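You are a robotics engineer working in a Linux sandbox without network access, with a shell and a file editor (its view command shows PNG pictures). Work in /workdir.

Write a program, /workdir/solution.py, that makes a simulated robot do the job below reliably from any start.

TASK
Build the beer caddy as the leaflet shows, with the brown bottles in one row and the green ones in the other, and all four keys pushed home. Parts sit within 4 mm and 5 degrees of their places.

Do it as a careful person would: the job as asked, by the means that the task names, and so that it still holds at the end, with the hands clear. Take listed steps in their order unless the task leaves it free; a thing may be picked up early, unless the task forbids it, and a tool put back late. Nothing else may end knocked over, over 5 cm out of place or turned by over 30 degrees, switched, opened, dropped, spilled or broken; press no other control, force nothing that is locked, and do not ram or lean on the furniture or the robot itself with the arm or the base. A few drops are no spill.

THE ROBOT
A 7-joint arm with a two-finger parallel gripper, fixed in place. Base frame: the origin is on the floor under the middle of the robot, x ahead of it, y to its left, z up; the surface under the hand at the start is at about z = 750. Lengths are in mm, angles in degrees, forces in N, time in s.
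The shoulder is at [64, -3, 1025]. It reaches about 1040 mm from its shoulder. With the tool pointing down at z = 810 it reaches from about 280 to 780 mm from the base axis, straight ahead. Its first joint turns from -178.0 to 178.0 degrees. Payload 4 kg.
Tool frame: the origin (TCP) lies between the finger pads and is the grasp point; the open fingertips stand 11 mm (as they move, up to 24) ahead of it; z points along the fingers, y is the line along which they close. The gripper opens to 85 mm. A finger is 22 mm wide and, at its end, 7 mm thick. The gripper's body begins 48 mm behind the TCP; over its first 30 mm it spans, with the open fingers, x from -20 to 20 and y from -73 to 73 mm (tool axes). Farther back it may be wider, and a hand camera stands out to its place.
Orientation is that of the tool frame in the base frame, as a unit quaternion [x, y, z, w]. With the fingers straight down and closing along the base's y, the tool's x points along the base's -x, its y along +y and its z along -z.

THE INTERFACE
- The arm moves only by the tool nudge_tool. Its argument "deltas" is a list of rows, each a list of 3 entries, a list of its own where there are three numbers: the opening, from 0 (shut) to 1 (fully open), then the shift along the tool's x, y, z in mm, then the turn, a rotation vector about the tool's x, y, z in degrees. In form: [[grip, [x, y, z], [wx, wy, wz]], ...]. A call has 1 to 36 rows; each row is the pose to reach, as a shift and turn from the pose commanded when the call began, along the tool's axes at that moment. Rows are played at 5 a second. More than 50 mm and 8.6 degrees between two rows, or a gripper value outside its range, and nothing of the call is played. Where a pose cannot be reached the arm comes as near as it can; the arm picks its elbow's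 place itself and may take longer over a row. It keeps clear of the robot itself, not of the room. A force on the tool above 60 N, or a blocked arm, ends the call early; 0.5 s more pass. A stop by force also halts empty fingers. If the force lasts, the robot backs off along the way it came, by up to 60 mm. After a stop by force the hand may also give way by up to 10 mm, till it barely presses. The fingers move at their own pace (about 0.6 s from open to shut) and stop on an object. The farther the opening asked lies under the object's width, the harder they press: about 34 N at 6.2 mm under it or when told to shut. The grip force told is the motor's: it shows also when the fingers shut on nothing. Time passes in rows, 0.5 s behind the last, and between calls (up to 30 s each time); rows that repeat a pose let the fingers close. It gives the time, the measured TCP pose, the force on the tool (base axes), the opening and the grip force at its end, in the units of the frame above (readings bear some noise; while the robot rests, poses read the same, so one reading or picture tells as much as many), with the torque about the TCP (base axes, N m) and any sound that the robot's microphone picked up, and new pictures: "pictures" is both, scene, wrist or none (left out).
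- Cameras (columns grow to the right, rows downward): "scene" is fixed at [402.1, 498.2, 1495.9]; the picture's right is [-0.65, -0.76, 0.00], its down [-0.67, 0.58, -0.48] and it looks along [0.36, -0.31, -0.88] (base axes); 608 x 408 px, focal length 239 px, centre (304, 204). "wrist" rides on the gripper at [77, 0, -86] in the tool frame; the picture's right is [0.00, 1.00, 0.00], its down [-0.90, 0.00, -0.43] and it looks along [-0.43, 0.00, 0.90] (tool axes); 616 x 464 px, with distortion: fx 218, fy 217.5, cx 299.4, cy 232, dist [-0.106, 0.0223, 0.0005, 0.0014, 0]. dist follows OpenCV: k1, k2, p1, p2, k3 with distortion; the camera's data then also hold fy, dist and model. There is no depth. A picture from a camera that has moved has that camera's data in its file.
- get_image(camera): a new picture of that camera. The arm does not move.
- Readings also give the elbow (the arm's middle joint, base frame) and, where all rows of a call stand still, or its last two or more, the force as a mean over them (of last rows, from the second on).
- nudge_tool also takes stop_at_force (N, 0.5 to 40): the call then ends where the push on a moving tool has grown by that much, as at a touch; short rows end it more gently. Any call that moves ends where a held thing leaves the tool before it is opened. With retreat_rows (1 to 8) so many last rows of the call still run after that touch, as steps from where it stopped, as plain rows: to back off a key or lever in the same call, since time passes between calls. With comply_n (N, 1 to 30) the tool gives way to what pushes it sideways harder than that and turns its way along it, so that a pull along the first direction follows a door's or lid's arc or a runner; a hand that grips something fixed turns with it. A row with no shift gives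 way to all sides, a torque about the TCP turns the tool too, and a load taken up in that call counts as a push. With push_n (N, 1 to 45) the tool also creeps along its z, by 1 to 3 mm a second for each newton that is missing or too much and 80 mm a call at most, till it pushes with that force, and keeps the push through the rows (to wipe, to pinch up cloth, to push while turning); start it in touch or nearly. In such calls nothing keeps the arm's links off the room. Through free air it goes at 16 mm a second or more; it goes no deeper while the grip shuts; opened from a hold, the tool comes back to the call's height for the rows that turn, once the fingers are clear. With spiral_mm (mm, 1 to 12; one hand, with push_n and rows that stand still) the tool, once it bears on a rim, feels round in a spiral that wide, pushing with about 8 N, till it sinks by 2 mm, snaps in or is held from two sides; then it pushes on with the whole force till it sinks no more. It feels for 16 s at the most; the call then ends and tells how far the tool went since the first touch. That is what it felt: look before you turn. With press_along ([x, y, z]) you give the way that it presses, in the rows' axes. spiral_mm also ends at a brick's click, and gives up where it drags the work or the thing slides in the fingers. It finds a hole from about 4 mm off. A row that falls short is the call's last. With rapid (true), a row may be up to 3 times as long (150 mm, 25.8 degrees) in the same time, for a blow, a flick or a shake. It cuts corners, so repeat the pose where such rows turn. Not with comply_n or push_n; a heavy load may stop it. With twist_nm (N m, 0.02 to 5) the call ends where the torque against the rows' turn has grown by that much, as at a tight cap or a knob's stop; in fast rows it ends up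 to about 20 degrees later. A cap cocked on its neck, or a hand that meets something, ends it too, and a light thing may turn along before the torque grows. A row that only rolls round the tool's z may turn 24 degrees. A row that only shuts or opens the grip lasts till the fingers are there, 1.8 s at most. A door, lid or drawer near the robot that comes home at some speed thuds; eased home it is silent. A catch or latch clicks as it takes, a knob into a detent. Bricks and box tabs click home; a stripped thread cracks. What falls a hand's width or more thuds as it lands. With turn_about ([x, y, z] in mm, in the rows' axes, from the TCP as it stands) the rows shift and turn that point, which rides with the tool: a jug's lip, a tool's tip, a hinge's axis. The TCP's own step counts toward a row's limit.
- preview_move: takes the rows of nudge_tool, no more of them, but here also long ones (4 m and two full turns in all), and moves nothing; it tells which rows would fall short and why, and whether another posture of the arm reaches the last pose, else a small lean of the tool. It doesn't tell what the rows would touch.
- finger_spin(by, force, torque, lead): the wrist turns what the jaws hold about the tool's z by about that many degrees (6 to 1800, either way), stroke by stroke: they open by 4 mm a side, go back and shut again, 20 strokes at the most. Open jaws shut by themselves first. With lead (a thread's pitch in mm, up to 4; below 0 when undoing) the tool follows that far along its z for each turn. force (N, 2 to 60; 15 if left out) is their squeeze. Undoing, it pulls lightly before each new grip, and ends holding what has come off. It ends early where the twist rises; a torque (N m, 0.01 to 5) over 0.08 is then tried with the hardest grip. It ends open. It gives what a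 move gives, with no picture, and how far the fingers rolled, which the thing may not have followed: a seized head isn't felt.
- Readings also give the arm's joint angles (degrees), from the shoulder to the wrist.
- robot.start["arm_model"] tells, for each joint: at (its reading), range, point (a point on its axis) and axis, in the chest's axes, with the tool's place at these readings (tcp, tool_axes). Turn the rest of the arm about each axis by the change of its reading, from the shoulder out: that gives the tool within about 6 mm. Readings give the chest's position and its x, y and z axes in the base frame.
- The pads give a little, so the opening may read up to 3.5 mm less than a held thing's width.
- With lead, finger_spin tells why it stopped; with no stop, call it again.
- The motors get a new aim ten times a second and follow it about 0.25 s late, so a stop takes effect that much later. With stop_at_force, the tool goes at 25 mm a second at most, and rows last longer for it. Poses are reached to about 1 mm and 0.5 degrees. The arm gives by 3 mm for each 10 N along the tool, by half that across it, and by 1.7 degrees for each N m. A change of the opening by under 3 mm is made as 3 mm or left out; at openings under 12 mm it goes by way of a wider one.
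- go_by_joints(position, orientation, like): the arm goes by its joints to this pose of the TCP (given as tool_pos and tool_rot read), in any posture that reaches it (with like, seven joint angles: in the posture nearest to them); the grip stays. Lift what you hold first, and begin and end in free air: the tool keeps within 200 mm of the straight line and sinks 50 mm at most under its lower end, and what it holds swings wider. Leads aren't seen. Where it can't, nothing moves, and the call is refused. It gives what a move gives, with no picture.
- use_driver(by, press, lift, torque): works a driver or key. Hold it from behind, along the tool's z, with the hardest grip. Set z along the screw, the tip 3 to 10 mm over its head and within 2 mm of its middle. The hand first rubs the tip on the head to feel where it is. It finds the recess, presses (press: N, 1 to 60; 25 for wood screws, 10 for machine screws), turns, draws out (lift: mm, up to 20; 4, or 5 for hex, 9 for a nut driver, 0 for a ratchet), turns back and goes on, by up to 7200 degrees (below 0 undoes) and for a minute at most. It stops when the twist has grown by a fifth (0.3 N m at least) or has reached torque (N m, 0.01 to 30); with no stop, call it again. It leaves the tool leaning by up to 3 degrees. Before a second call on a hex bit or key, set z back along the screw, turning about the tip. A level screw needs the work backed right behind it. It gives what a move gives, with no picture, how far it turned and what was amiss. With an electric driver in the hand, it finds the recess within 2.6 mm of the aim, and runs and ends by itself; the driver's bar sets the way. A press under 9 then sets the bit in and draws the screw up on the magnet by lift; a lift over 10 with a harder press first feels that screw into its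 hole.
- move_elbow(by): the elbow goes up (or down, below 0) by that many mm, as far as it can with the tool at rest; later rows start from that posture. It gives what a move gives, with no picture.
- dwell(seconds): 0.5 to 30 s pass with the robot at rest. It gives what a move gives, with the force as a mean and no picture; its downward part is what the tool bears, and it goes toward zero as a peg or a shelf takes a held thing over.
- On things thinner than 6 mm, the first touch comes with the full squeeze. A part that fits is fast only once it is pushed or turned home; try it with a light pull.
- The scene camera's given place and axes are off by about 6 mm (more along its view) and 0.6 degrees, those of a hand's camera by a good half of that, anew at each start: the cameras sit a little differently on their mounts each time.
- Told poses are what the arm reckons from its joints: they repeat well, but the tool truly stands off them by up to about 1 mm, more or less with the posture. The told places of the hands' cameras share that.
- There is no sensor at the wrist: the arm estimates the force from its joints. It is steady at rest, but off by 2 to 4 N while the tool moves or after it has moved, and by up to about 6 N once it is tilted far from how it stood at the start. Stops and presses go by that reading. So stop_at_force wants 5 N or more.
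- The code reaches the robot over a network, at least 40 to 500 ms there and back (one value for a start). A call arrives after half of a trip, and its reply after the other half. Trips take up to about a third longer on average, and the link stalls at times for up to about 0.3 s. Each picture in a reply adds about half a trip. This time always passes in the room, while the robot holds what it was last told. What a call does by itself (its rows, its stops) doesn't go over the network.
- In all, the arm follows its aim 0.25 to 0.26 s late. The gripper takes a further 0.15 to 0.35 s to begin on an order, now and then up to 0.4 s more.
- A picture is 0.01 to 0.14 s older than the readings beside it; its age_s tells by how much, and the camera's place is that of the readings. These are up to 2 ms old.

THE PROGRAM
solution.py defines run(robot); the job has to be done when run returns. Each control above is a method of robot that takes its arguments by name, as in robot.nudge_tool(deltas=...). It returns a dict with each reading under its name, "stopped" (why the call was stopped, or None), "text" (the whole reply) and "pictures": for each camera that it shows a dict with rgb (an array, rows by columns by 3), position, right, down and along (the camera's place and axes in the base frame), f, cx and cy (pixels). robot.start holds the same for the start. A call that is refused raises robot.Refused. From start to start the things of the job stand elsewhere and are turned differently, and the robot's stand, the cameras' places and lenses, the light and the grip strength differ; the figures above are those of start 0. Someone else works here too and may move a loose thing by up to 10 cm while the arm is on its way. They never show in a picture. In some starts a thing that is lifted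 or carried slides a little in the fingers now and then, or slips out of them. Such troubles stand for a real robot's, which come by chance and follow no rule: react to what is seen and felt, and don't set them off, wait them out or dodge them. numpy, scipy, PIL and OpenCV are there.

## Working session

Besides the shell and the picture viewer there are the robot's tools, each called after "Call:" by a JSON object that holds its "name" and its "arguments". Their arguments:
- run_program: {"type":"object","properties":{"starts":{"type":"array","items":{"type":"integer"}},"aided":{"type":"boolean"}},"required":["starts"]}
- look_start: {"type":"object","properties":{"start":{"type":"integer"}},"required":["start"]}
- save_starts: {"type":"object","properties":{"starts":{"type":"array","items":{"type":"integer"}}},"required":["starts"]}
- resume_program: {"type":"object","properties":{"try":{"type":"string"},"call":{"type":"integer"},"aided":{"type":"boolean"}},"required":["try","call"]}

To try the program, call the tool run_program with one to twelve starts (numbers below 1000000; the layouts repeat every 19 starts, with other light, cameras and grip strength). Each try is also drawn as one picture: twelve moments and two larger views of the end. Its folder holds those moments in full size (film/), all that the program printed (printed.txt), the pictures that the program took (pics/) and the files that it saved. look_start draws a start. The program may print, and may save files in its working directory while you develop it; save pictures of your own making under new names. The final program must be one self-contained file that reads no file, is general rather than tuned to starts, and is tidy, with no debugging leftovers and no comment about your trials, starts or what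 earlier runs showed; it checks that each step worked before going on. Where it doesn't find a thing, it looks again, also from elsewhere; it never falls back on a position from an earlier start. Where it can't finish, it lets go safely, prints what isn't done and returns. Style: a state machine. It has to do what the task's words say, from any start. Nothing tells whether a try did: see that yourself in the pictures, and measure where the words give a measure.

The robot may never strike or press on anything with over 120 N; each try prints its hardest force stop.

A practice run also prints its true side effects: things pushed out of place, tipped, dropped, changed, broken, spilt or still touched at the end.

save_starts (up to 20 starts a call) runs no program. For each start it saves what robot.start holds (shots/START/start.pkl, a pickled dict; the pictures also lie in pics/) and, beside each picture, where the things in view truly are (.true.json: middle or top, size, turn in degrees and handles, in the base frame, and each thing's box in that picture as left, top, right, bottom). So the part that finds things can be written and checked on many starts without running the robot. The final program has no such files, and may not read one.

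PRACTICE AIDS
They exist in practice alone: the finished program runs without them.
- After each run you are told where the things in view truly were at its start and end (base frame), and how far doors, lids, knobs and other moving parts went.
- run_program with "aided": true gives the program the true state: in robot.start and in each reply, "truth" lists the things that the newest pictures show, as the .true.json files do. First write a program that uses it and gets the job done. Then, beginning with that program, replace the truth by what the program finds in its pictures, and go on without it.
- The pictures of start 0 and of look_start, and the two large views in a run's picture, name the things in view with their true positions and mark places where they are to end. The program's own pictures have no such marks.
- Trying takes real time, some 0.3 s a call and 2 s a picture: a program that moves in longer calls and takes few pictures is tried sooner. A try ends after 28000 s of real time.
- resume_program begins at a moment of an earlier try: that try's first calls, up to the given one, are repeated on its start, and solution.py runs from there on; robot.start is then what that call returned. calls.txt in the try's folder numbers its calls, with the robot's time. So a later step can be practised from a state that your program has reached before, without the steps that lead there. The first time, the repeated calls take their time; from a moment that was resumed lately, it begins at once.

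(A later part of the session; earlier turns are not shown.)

```bash
cd /workdir && grep -n "bulky" src/*.py && wc -l src/*.py && cat src/g_plan.py
```

```text
src/g_plan.py:492:    bulky = load is not None and np.ptp(load, axis=0).max() > 100
src/g_plan.py:493:    efforts = [(22, 60, bulky)] if table is None else [(24, 200, True)]
src/g_plan.py:494:    if bulky:
src/g_plan.py:500:            brisk = heights > min(TABLE + (290 if bulky else 215), heights.max() - 10)
   230 src/a_geom.py
    97 src/b_parts.py
   276 src/c_view.py
   221 src/d_kinds.py
   634 src/e_find.py
   155 src/f_arm.py
   505 src/g_plan.py
   549 src/h_job.py
  2667 total


# ---------------------------------------------------------------- planning

STANDOFF = 50.0
LIFT = 45.0
FAR = 30.0
EYE = (77.0, 0.0, -86.0)


class Space:
    """The table and a list of bodies, to keep things clear of."""

    def __init__(self, bodies):
        self.bodies = [(shape, inv(T)) for shape, T in bodies]
        corners = [carry(T, shape.corners) for shape, T in bodies]
        self.low = np.array([c.min(0) for c in corners]).reshape(-1, 3)
        self.high = np.array([c.max(0) for c in corners]).reshape(-1, 3)

    def clearance(self, points, enough=FAR, table=True):
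        """The least distance of the points from anything, up to `enough`."""
        low, high = points.min(0), points.max(0)
        least = min(enough, low[2] - TABLE) if table else enough
        for index in np.flatnonzero(np.all((self.low < high + least) & (self.high > low - least), 1)):
            shape, back = self.bodies[index]
            local = carry(back, points)
            near = np.all((local > shape.low - least) & (local < shape.high + least), 1)
            if near.any():
                least = min(least, shape.distance(local[near]).min())
            if least < 0:
                break
        return least

    def hand_clearance(self, poses, opening, enough=FAR, least=0.0):
        """The hand's and the forearm's clearance along some poses; the search ends once it is under `least`."""
        for T in poses:
            enough = self.clearance(carry(T, hand_points(opening)), enough)
            if enough >= least and T[2, 3] - HAND_LENGTH * T[2, 2] < TABLE + 380:
                forearm = np.linspace(T[:3, 3] - HAND_LENGTH * T[:3, 2], posture(T)[2], 8)[:6]
                enough = self.clearance(forearm, enough + 75) - 75
            if enough < least:
                break
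        return enough


class Step:
    """A part's way to where it is let go: in the caddy's frame if that is a seat, else in the base frame.

    The robot takes a look at way[-3], and the last leg is straight. `entries` are the distances from the way's end
    at which the part has to slip into something. A joined way begins where the part is. `rest` is where it comes to rest.
    """

    def __init__(self, kind, title, way, entries=(), seat=None, grasps=None, joined=False):
        self.grasps, self.joined = grasps or kind.grasps, joined
        self.kind, self.title, self.way, self.entries, self.seat, self.rest = kind, title, way, entries, seat, way[-1]
        self.along = (way[-1] - way[-2])[:3, 3] / norm((way[-1] - way[-2])[:3, 3])

    def placed(self, caddy, sway=0.0):
        return self.way if self.seat is None else [caddy @ swayed(self.seat, sway) @ inv(self.seat) @ T for T in self.way]


def rest_step(kind, pose):
    return Step(kind, "set down the " + kind.name, [raised(pose, dz) for dz in (45, 18, 6, 0)])


def return_step(kind, pose):
    """Takes a part to a place that may be a slot."""
    return Step(kind, "put back the " + kind.name, [raised(pose, dz) for dz in (60, 34, 28, 0)], [22, 15])


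def leaflet_jobs():
    """The jobs in the leaflet's order. Each is a list of alternative steps, of which one has to be done."""
    def seated(kind, title, way, entries, *more):
        return Step(kind, title, way, entries, way[-1], *more)

    def end(spin):
        way = [turn(z=spin) @ flat(x, 0, z, 90) for x, z in ((158, 62), (150, 12), (147, 0), (102, 0))]
        return [seated(end_kind, "end", way, [40])]

    def key(title, spin, z):
        seat = turn(z=spin) @ shift(115.4, 0, z - 22)
        return [seated(key_kind, title, [seat @ shift(x, 0, z) for x, z in ((22, 55), (3, 30), (0, 25), (0, 0))], [22])]

    def side(sign):
        way = [shift(0, sign * y, z) for y, z in ((90, 150), (67.5, 124), (67.5, 119), (67.5, 35))]
        return [seated(side_kind, "side", way, [80, 40])]

    def short(x):
        """It leans away from the end and is let go a little early, which keeps the knuckles off the end."""
        leaning = shift(x, 0, 78) @ turn(y=-2.4 * np.sign(x)) @ shift(z=-78)
        way = [flat(0.3 * x, 0, z, 90) for z in (215, 135)] + [leaning @ flat(0, 0, z, 90) for z in (124, 119, 36)]
        return [Step(short_kind, "short divider", way, [79, 20], flat(x, 0, 26, 90))]

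    def bottle(kind, x, y):
        way = [shift(0.5 * x, 1.3 * y, z) for z in (240, 135)] + [shift(x, y, z) for z in (124, 119, 26)]
        return [seated(kind, kind.name, way, [89, 60])]

    def handle(title, stations, entry, *more):
        """It goes half way in, till it lies balanced in the first end, and is then taken anew between the ends."""
        return [seated(handle_kind, title, [turn(z=spin) @ shift(x, 0, 238.1) for x in stations], [entry], *more)
                for spin in (0, 180)]

    long_way = [flat(0, 0, 285, 20), flat(0, 0, 50, 20), shift(z=36), shift(z=30), shift(z=21)]
    return ([end(0), end(180), key("floor key", 0, 26), key("floor key", 180, 26), side(1), side(-1),
             [seated(long_kind, "long divider", long_way, [5])], short(32.2), short(-32.2)]
            + [bottle(kind, x, y) for kind, y in zip(BOTTLES, (33, -33)) for x in (65.6, -65.6, 0)]
            + [handle("handle into one end", (280, 254, 248, 102), 142, BEHIND_MIDDLE),
               handle("handle into the other end", (102, 50, 44, 0), 40, NEAR_TIP, True),
               key("handle key", 0, 254), key("handle key", 180, 254)])


def strain(poses, room, clearance, wanted):
    """What speaks against working at these tool poses."""
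    lean = np.degrees(np.arccos(-poses[0][2, 2]))
    return (lean / 40) ** 2 + 3 * ramp(room, 35, 0) ** 2 + 4 * ramp(clearance, wanted, 1) ** 2


def nearest_first(pose, grasp, spins, roll):
    """The symmetries under which the arm reaches a part, those with the most upright and relaxed hand first. With
    each come a bound on its cost, and the cost of rolling the last joint there from `roll`, if that is given."""
    offers = []
    for spin in spins:
        T = pose @ spin @ grasp.hold
        room = reach_room([T]) if T[2, 2] < 0.05 else -1
        if room > 2:
            rolling = 0.0 if roll is None else ((posture(T)[1] - roll) / 110) ** 2
            offers.append((strain([T], room, FAR, 9) + rolling, rolling, spin))
    return sorted(offers, key=lambda offer: offer[0])


def best_hold(kind, way, grasp, space, spins, tight=None, roll=None):
    """The best (cost, symmetry) for holding a part by a grasp along a way, and for the open hand at the way's end.
    `tight` is the least clearance that will do, if not the grasp's."""
    best, usual = (np.inf, None), 1.5 if kind in (key_kind, short_kind) else 2.5
    tight = tight or grasp.tight or usual
    if grasp in BY_THE_NECK and tilt_of(way[-1]) > 30:
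        return best
    for bound, rolling, spin in nearest_first(way[-1], grasp, spins, roll):
        if bound >= best[0]:
            break
        held = [T @ spin @ grasp.hold for T in reversed(way)]
        away = [held[0] @ shift(z=-back) for back in np.linspace(0, STANDOFF, 5)]
        clearance = space.hand_clearance(away[:1], grasp.opening, 9, tight)
        room = reach_room(away[:0:-1] + held) if clearance >= tight else -1
        if room > 2:
            clearance = space.hand_clearance(away[1:], grasp.opening, clearance, tight)
            clearance = space.hand_clearance(held, grasp.width, clearance, tight)
            cost = strain(held, room, clearance, 3 * usual) + rolling
            if clearance >= tight and cost < best[0]:
                best = cost, spin
    return best


def lift_way(kind, pose):
    """The way along which the hand lifts a loose part, last pose first. The tip of a fallen end goes up in an arc."""
    if kind is not end_kind or tilt_of(pose) < 50:
        return [raised(pose, dz) for dz in (LIFT, 30, 15, 0)]
    outward = np.r_[pose[:2, 2], 0] / norm(pose[:2, 2])
    angles = np.radians(np.linspace(35, tilt_of(pose), 7))
    way = [shift(*230 * (np.sin(angle) * outward + np.cos(angle) * UP - pose[:3, 2])) @ pose for angle in angles]
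    return [raised(way[0], dz) for dz in (110, 55)] + way


class Holds:
    """The grasps that work along a way, found as they are asked for. allowed(grasp, symmetry) rules some out."""

    def __init__(self, kind, way, space, allowed=lambda grasp, spin: True, tight=None, carrying=False):
        self.kind, self.way, self.space, self.allowed, self.tight = kind, way, space, allowed, tight
        self.carrying, self.known = carrying, {}

    def best(self, grasp, roll=None):
        spins = [spin for spin in self.kind.symmetries if self.allowed(grasp, spin)]
        return best_hold(self.kind, self.way, grasp.carried if self.carrying else grasp, self.space, spins, self.tight, roll)

    def __call__(self, grasp):
        if grasp not in self.known:
            self.known[grasp] = self.best(grasp)
        return self.known[grasp]


def shared_grasp(places, bound=np.inf):
    """The cheapest (cost, grasp) that works at all of some places, given as Holds."""
    best, places = (bound, None), sorted(places, key=lambda holds: -len(holds.known))
    for grasp in sorted(places[0].kind.grasps, key=lambda g: g.cost):
        cost = grasp.cost
        if cost >= best[0] or best[1] and best[1].tight and cost > best[1].cost + 0.3:
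            break
        for holds in places:
            cost += holds(grasp)[0] if cost < best[0] else 0
        if cost < best[0]:
            best = cost, grasp
    return best


def step_holds(step, caddy, space):
    """A key goes in by a firm grasp, with the camera on the outer side, where it sees the hole. What goes into a slot by
    a rough grasp is held low."""
    def allowed(grasp, spin):
        if grasp.rough:
            return step.seat is None and (not step.entries or (step.way[-1] @ spin @ grasp.hold)[2, 3] < TABLE + 110)
        if step.seat is not None and step.kind is key_kind:
            return carry(spin @ grasp.hold, EYE)[0] > 30
        return grasp in step.grasps and (spin is step.kind.symmetries[0] or not step.joined)

    return Holds(step.kind, chain(step.placed(caddy), 16), space, allowed, carrying=True)


def on_bare_table(world, points):
    return world.table.distance(points).max() < -9


WORK_ZONE = Shape([box((-178, 178), (-92, 92), (0, 270)), box((-295, 295), (-72, 72), (80, 270))])

TURNING_ROOM = Shape([np.vstack([circle(150, 0), circle(150, 30)])])


def within(zone, pose, things, margin=0.0):
    """The things that reach into a shape, or come that near to it."""
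    space = Space([(zone, pose)])
    return [t for t in things if space.clearance(carry(t.pose, t.shape.surface), margin + 1, False) < margin]


def choose_site(world, jobs):
    """A place for the caddy at which the awkward steps can be done, with few things in the way."""
    movable = world.small()
    bodies = world.bodies([world.floor] + movable)
    space, offers = Space(bodies), []
    plan = box(np.linspace(-165, 165, 34), np.linspace(-92, 92, 19), [12])
    middle = (carry(world.rack, (0, 66, 0))[1] + carry(world.tray, (0, -80, 0))[1]) / 2
    for x, y, yaw in box(range(370, 621, 25), middle + np.arange(-60, 61, 15), range(0, 180, 10)):
        site = flat(x, y, TABLE, yaw)
        across = abs(wrap(yaw - bearing((x, y)) - 90, 180))
        clearance = space.clearance(carry(site, plan), 30, False) if across < 65 else 0
        if clearance > 5 and on_bare_table(world, carry(site, plan)):
            offers.append((2 * ramp(clearance, 30, 5) ** 2 + (across / 40) ** 2 + ((x - 490) / 120) ** 2
                           + 2 * len(within(WORK_ZONE, site, movable)), site))
    best, tried = (np.inf, None), 0
    for cost, site in sorted(offers, key=lambda offer: offer[0]):
        for index in (2, 3, 0, 1, 15, 17, 18):
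            if cost < best[0]:
                built = [(FLOOR, site)] + [(job[0].kind.shape, site @ job[0].seat) for job in jobs[:index] if job is not jobs[15]]
                there = Space((bodies if index < 15 else world.fixtures()) + built)
                cost += min(shared_grasp([step_holds(step, site, there)])[0] for step in jobs[index])
        best = min(best, (cost, site), key=lambda offer: offer[0])
        tried += best[1] is not None
        if tried > 20:
            break
    return best[1]


def floor_slides(world):
    """Steps that take the floor to the site just over the table, as it may tip in the fingers. Returns those with
    the fewest small things in their way, and the things in the way of the first."""
    floor, small, offers = world.floor, world.small(), []
    space = Space(world.bodies([floor] + small))
    for site in (world.site @ spin for spin in floor_kind.symmetries):
        for x, y, share in [(0, 0, 0.5)] + [*box((0, -35, 35), (0, -20, 20), (0, 1))]:
            middle = shift(x, y) @ blend(floor.pose, site, [share])[0]
            turns = [shift(*(middle - T)[:3, 3]) @ T for T in (floor.pose, site)] * bool(share != 0.5)
            way = [raised(T, 5) for T in chain([floor.pose, *turns, site], 15)]
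            swept = carry_all(np.array(way), FLOOR.surface[::3])
            gaps = [space.clearance(points, 9, False) for points in swept]
            if min(gaps) >= min(gaps[0], gaps[-1], 6) - 1 and on_bare_table(world, np.array(way)[:, :3, 3]):
                touched = [t for t in small if Space([(t.shape, t.pose)]).clearance(swept.reshape(-1, 3), 9, False) < 8]
                step = Step(floor_kind, "slide the floor", [floor.pose] + way + [raised(site, 4.9), site], joined=True)
                offers.append((len(touched), len(way) - min(gaps), step, touched))
    offers.sort(key=lambda offer: offer[:2])
    return [step for count, _, step, _ in offers[:4] if count == offers[0][0]], offers[0][3] if offers else []


class Transfer:
    """One move of a part. At both ends the tool's pose is the part's pose, times a symmetry, times the grasp.

    `home` is where the part came from, `origin` its seat there if it had one, and `exit` the moves that free it.
    """

    def __init__(self, thing, step, grasp, source, target):
        self.thing, self.step, self.grasp = thing, step, grasp
        self.put = target(grasp)[1]
        roll = posture(target.way[-1] @ self.put @ grasp.carried.hold)[1]
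        self.take = inv(thing.pose) @ source.way[-1] @ source.best(grasp, roll)[1]
        self.home, self.origin = None, thing.seat
        self.exit = [np.eye(4)] if step.joined else [T @ inv(source.way[-1]) for T in source.way[-2::-1]]
        self.attempts = self.retakes = 0


def free_spots(world, thing):
    """Roomy places on the bare table. Keys and bottles may stay there for long, so they keep out of the work zone."""
    zones = [(WORK_ZONE, world.site)] + [(TURNING_ROOM, world.site)] * world.astray()
    count, radius, zones = (14, 25 + thing.shape.radius / 2, zones) if thing in world.small() else (7, 35, [])
    space = Space(world.bodies([thing]) + zones)
    offers, ring = [], np.vstack([circle(r, z) for r in (0, radius) for z in (5, thing.shape.high[2] / 2)])
    for spot in box(range(280, 781, 25), range(-650, 651, 25), [TABLE]):
        if 330 < norm(spot[:2]) < 770 and on_bare_table(world, spot + ring) and not world.doubted(spot, 80):
            clearance = space.clearance(spot + ring, 100, False)
            if clearance > 0:
                offers.append((abs(norm(spot[:2]) - 540) / 150 + norm(spot - thing.middle) / 600 - clearance / 40, spot))
    spots = []
    for _, spot in sorted(offers, key=lambda offer: offer[0]):
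        if len(spots) < count and all(norm(spot - other) > 65 for other in spots):
            spots.append(spot)
    return spots


def grounded(kind, rest):
    """The pose of a part that is turned as `rest` says, on the ground over the origin."""
    return shift(*-carry(rest, kind.shape.centre)[:2], -carry(rest, kind.shape.corners)[:, 2].min()) @ rest


def rest_steps(thing, spot):
    """Steps that stand or lay a part down at a spot. The handle may also be let go aslant, so that it topples."""
    kind, steps = thing.kind, []
    rests = [(turn(x=90), 360) if kind in SLATS else (np.eye(4), 1 if kind in BOTTLES else 180)]
    if kind is key_kind or kind in BOTTLES and tilt_of(thing.pose) > 45:
        rests += [(turn(y=90), 360)] + [(turn(x=90), 360)] * (kind is key_kind and bool(abs(thing.pose[2, 1]) > 0.5))
    for rest, period in rests + [(turn(x=45), 360)] * (kind is handle_kind):
        for yaw in range(0, period, 45):
            place = flat(*spot, bearing(spot) + yaw)
            steps.append(rest_step(kind, place @ grounded(kind, rest)))
            if kind is handle_kind:
                steps[-1].rest = place
    return steps


def slot_steps(world, kind):
    """Steps that stand a side or divider, upright or on end, in a slot of the rack that is wider than its own."""
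    return [return_step(kind, world.rack @ slot @ grounded(kind, turn(y=spin))) for owner, slot in RACK_SLOTS
            for spin in (0, 90, -90) if kind in SLATS and owner.shape.high[1] > kind.shape.high[1]]


def squared(thing):
    """The nearest pose in which a leaning part would rest on a face."""
    axis = np.abs(thing.pose[2, :3]).argmax()
    up = thing.pose[:3, axis] * np.sign(thing.pose[2, axis])
    about = np.cross(up, UP)
    pivot = shift(*thing.middle)
    return pivot @ turn(*about / max(norm(about), 1e-9) * np.degrees(np.arccos(min(up[2], 1)))) @ inv(pivot) @ thing.pose


def plan_transfer(world, things, steps, shunned=(), roughly=False):
    """The best move of one of the things along one of the steps; else a move to a stopover on the way there. A thing
    that has strayed goes first, as it may lean on the others.

    `shunned` lists (thing, grasp) that are not to be tried again. As a last resort, a part is taken roughly: with
    fingers that may graze things, and a key as if it rested on a face.
    """
    def first_move(source, goals, stopovers, depth, bound):
        best = bound, None
        for tried, group in enumerate(stopovers if depth else [goals]):
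            for step, target, onward in group:
                cost, grasp = shared_grasp([source, target], best[0])
                if grasp and depth:
                    cost += first_move(onward, goals, [group], depth - 1, best[0] - cost)[0]
                if cost < best[0] - 1e-6:
                    best = cost, (step, grasp, source, target)
            if best[1] and tried > 3:
                break
        return best

    def options(thing):
        space, pose = Space(world.bodies([thing])), squared(thing) if roughly and thing.kind is key_kind else thing.pose

        def fits(step):
            points = carry(step.way[-2], thing.shape.surface)
            return step.seat is not None or space.clearance(points, 9, False) > 3 and (step.entries or on_bare_table(world, points))

        def targets(ways):
            return [(step, step_holds(step, world.floor.pose, space), Holds(thing.kind, lift_way(thing.kind, step.rest), space))
                    for step in ways if fits(step)]

        def allowed(grasp, spin):
            suits = grasp.rough >= roughly and (grasp.carried is grasp or tilt_of(pose) > 50)
            return suits and (thing, grasp) not in shunned and (spin is thing.kind.symmetries[0] or not steps[0].joined)

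        @functools.cache
        def stopovers():
            slots = targets(slot_steps(world, thing.kind))
            return [slots] + [slots + targets(rest_steps(thing, spot)) for spot in free_spots(world, thing)]

        source = Holds(thing.kind, lift_way(thing.kind, pose), space, allowed, -1.0 if roughly else None)
        return source, targets(steps), stopovers

    for strayed in (True, False):
        known, best = {thing: options(thing) for thing in things if thing.strayed == strayed}, (np.inf, None)
        for depth in range(1 if steps[0].joined else 3 + strayed):
            for thing, (source, goals, stopovers) in known.items():
                cost, move = first_move(source, goals, stopovers() if depth else [], depth, best[0])
                if move:
                    best = cost, Transfer(thing, *move)
            if best[1]:
                return best[1]
    return None if roughly else plan_transfer(world, things, steps, shunned, True)


def viewpoint(world, arm, thing, earlier, distances, pitches=(0, 25)):
    """A tool pose that shows a thing well, from another side than the earlier views."""
    space, others = Space(world.bodies()), world.bodies([thing])
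    points = carry(thing.pose, thing.shape.surface[::len(thing.shape.surface) // 25])
    offers = []
    for heading, distance, pitch in itertools.product(range(0, 360, 30), distances, pitches):
        T = hand_pose(thing.middle, heading, pitch) @ shift(*-carry(arm.camera.place, distance * np.array([0, -0.2, 0.98])))
        if reach_room([T]) > 8 and space.hand_clearance([T], FULL_OPENING, FAR, FAR) >= FAR:
            eye = carry(T, arm.camera.place[:3, 3])
            hidden = np.any([shape.hides(carry(inv(P), eye), carry(inv(P), points)) for shape, P in others], 0).mean()
            sight = (eye - thing.middle) / distance
            fresh = min([1.0] + [norm(sight - (v.eye - thing.middle) / norm(v.eye - thing.middle)) for v in earlier])
            offers.append((6 * hidden + distance / 100 + abs(posture(T)[1] - arm.roll) / 120 - 4 * fresh, T))
    return min(offers, key=lambda offer: offer[0])[1] if offers else None


def via_poses(ends, count, steady):
    """Poses for a roadmap: above and behind its ends, and scattered over the way between them. Steady ones hardly
    lean otherwise than the ends do, so that a load hangs still."""
    chance = np.random.default_rng(int(100 * np.abs(ends[0]).sum()) + count)
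    for T in ends:
        yield from (raised(T, dz) for dz in (30, 65, 105, 145, 185, 230, 280))
        yield from (T @ shift(z=-back) for back in (30, 70))
    for _ in range(count):
        T, other = ends[::chance.choice((1, -1))]
        point = T[:3, 3] + chance.choice((0, 0, 1)) * chance.uniform() * (other[:3, 3] - T[:3, 3])
        wild = chance.uniform()
        point[:2] *= 1 + chance.uniform() * (470 / norm(point[:2]) - 1)
        point += wild * chance.normal(0, 40, 3) + chance.uniform(20, 330) * UP
        heading = wild ** 2 * chance.normal(0, 90)
        toward = turn(z=heading) @ other if steady else hand_pose(point, bearing(T[:3, 1]) - 90 + heading)
        outward = np.cross(point, UP) / norm(point[:2]) * wild * chance.uniform(0, 14 if steady else 35)
        via = turn(*outward) @ blend(T, toward, [np.clip(chance.uniform(-steady, 2), 0, 1)])[0]
        via[:3, 3] = point
        yield via
        if steady:
            point = ends[0][:3, 3] + np.clip(chance.uniform(-0.2, 1.4), 0, 1) * (ends[1] - ends[0])[:3, 3]
            point[2] = ends[0][2, 3] + chance.uniform(70, 150)
            yield shift(*point - via[:3, 3] + chance.normal(0, (80, 60, 0))) @ via


def roadmap_route(start, roll, goal, clearance, risk, margin, count, steady):
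    """Searches a roadmap of about `count` poses for rows that keep a margin, or what there is of it near the ends.
    risk(pose) weighs the length of a way."""
    def wanted(T):
        return min([margin] + [gap - 1.5 + 0.15 * norm(T[:2, 3] - end[:2, 3]) for end, gap in gaps])

    def clear(T):
        return clearance(T, wanted(T), wanted(T)) >= wanted(T)

    @functools.cache
    def stretch(i, j):
        for winding in (0, 1, -1):
            if reach_room([nodes[i]] + leg(nodes[i], nodes[j], 40, winding), rolls[i]) >= 0:
                poses = leg(nodes[i], nodes[j], 0.7 * margin, winding, margin / 5)
                if not all(map(clear, poses[2::4] + poses[0::4] + poses[1::2])):
                    return None
                pace = 16 + 24 * ramp(min(map(wanted, poses)), 5, 20)
                return leg(nodes[i], nodes[j], pace, winding, 2 + pace / 7) + [nodes[j]]
        return None

    gaps = [(T, clearance(T, FAR, -np.inf)) for T in (start, goal)]
    nodes = [start, goal] + [T for T in via_poses((start, goal), count, steady) if reach_room([T]) > 4 and clear(T)]
    rolls = [roll] + [posture(T)[1] for T in nodes[1:]]
    places = np.array([np.r_[T[:2, 3], 1.5 * angle, T[2, 3], 150 * T[:3, 2]] for T, angle in zip(nodes, rolls)])
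    risks, across = np.array([risk(T) for T in nodes]), norm(places[:, None, :3] - places[:, :3])
    lengths = 40 + norm(places[:, None] - places) + np.maximum(risks[:, None], risks) * np.maximum(across - 60, 0)
    for _ in range(4 * count):
        before, path = csgraph.dijkstra(lengths, indices=0, return_predecessors=True)[1], [1]
        while path[0] > 0:
            path.insert(0, int(before[path[0]]))
        if path[0] < 0:
            break
        blocked = next((pair for pair in zip(path, path[1:]) if stretch(*pair) is None), None)
        if blocked is None:
            return [T for pair in zip(path, path[1:]) for T in stretch(*pair)]
        lengths[blocked] = 0
    return None


def route(start, roll, goal, space, opening, load=None, table=None):
    """Rows from one tool pose to another that keep the hand, and the points of its load, clear of everything.
    They come in two stages: a brisk one, and the last one down among the things. High ways are preferred; but given
    the table, the load is kept low and off its edge, so that it would not fall far."""
    def clearance(T, enough, least):
        enough = space.hand_clearance([T], opening, enough, least)
        return enough if load is None or enough < least else space.clearance(carry(T, load), enough)

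    def lowest(T):
        return carry(T, hand_points(opening) if load is None else load)[:, 2].min()

    def risk(T):
        height = lowest(T) - TABLE
        if table is None:
            return 6 * ramp(height, 295, 50)
        return 6 * ramp(height, 125, 50) + 8 * ramp(height, 150, 330) + 14 * ramp(table.distance(T[None, :3, 3])[0], -100, -10)

    bulky = load is not None and np.ptp(load, axis=0).max() > 100
    efforts = [(22, 60, bulky)] if table is None else [(24, 200, True)]
    if bulky:
        efforts = [(40, 50, True)] * (table is None) + efforts + [(14, 120, True)]
    for effort in efforts + [(14, 120, False), (7, 200, False)]:
        rows = roadmap_route(start, roll, goal, clearance, risk, *effort)
        if rows:
            heights = np.array([lowest(T) for T in [start] + rows])
            brisk = heights > min(TABLE + (290 if bulky else 215), heights.max() - 10)
            if table is not None:
                brisk = [True] + [norm((T - goal)[:3, 3]) > 110 for T in rows]
            last = np.flatnonzero(brisk)[-1]
            return rows[:last], rows[last:]
    return None
```

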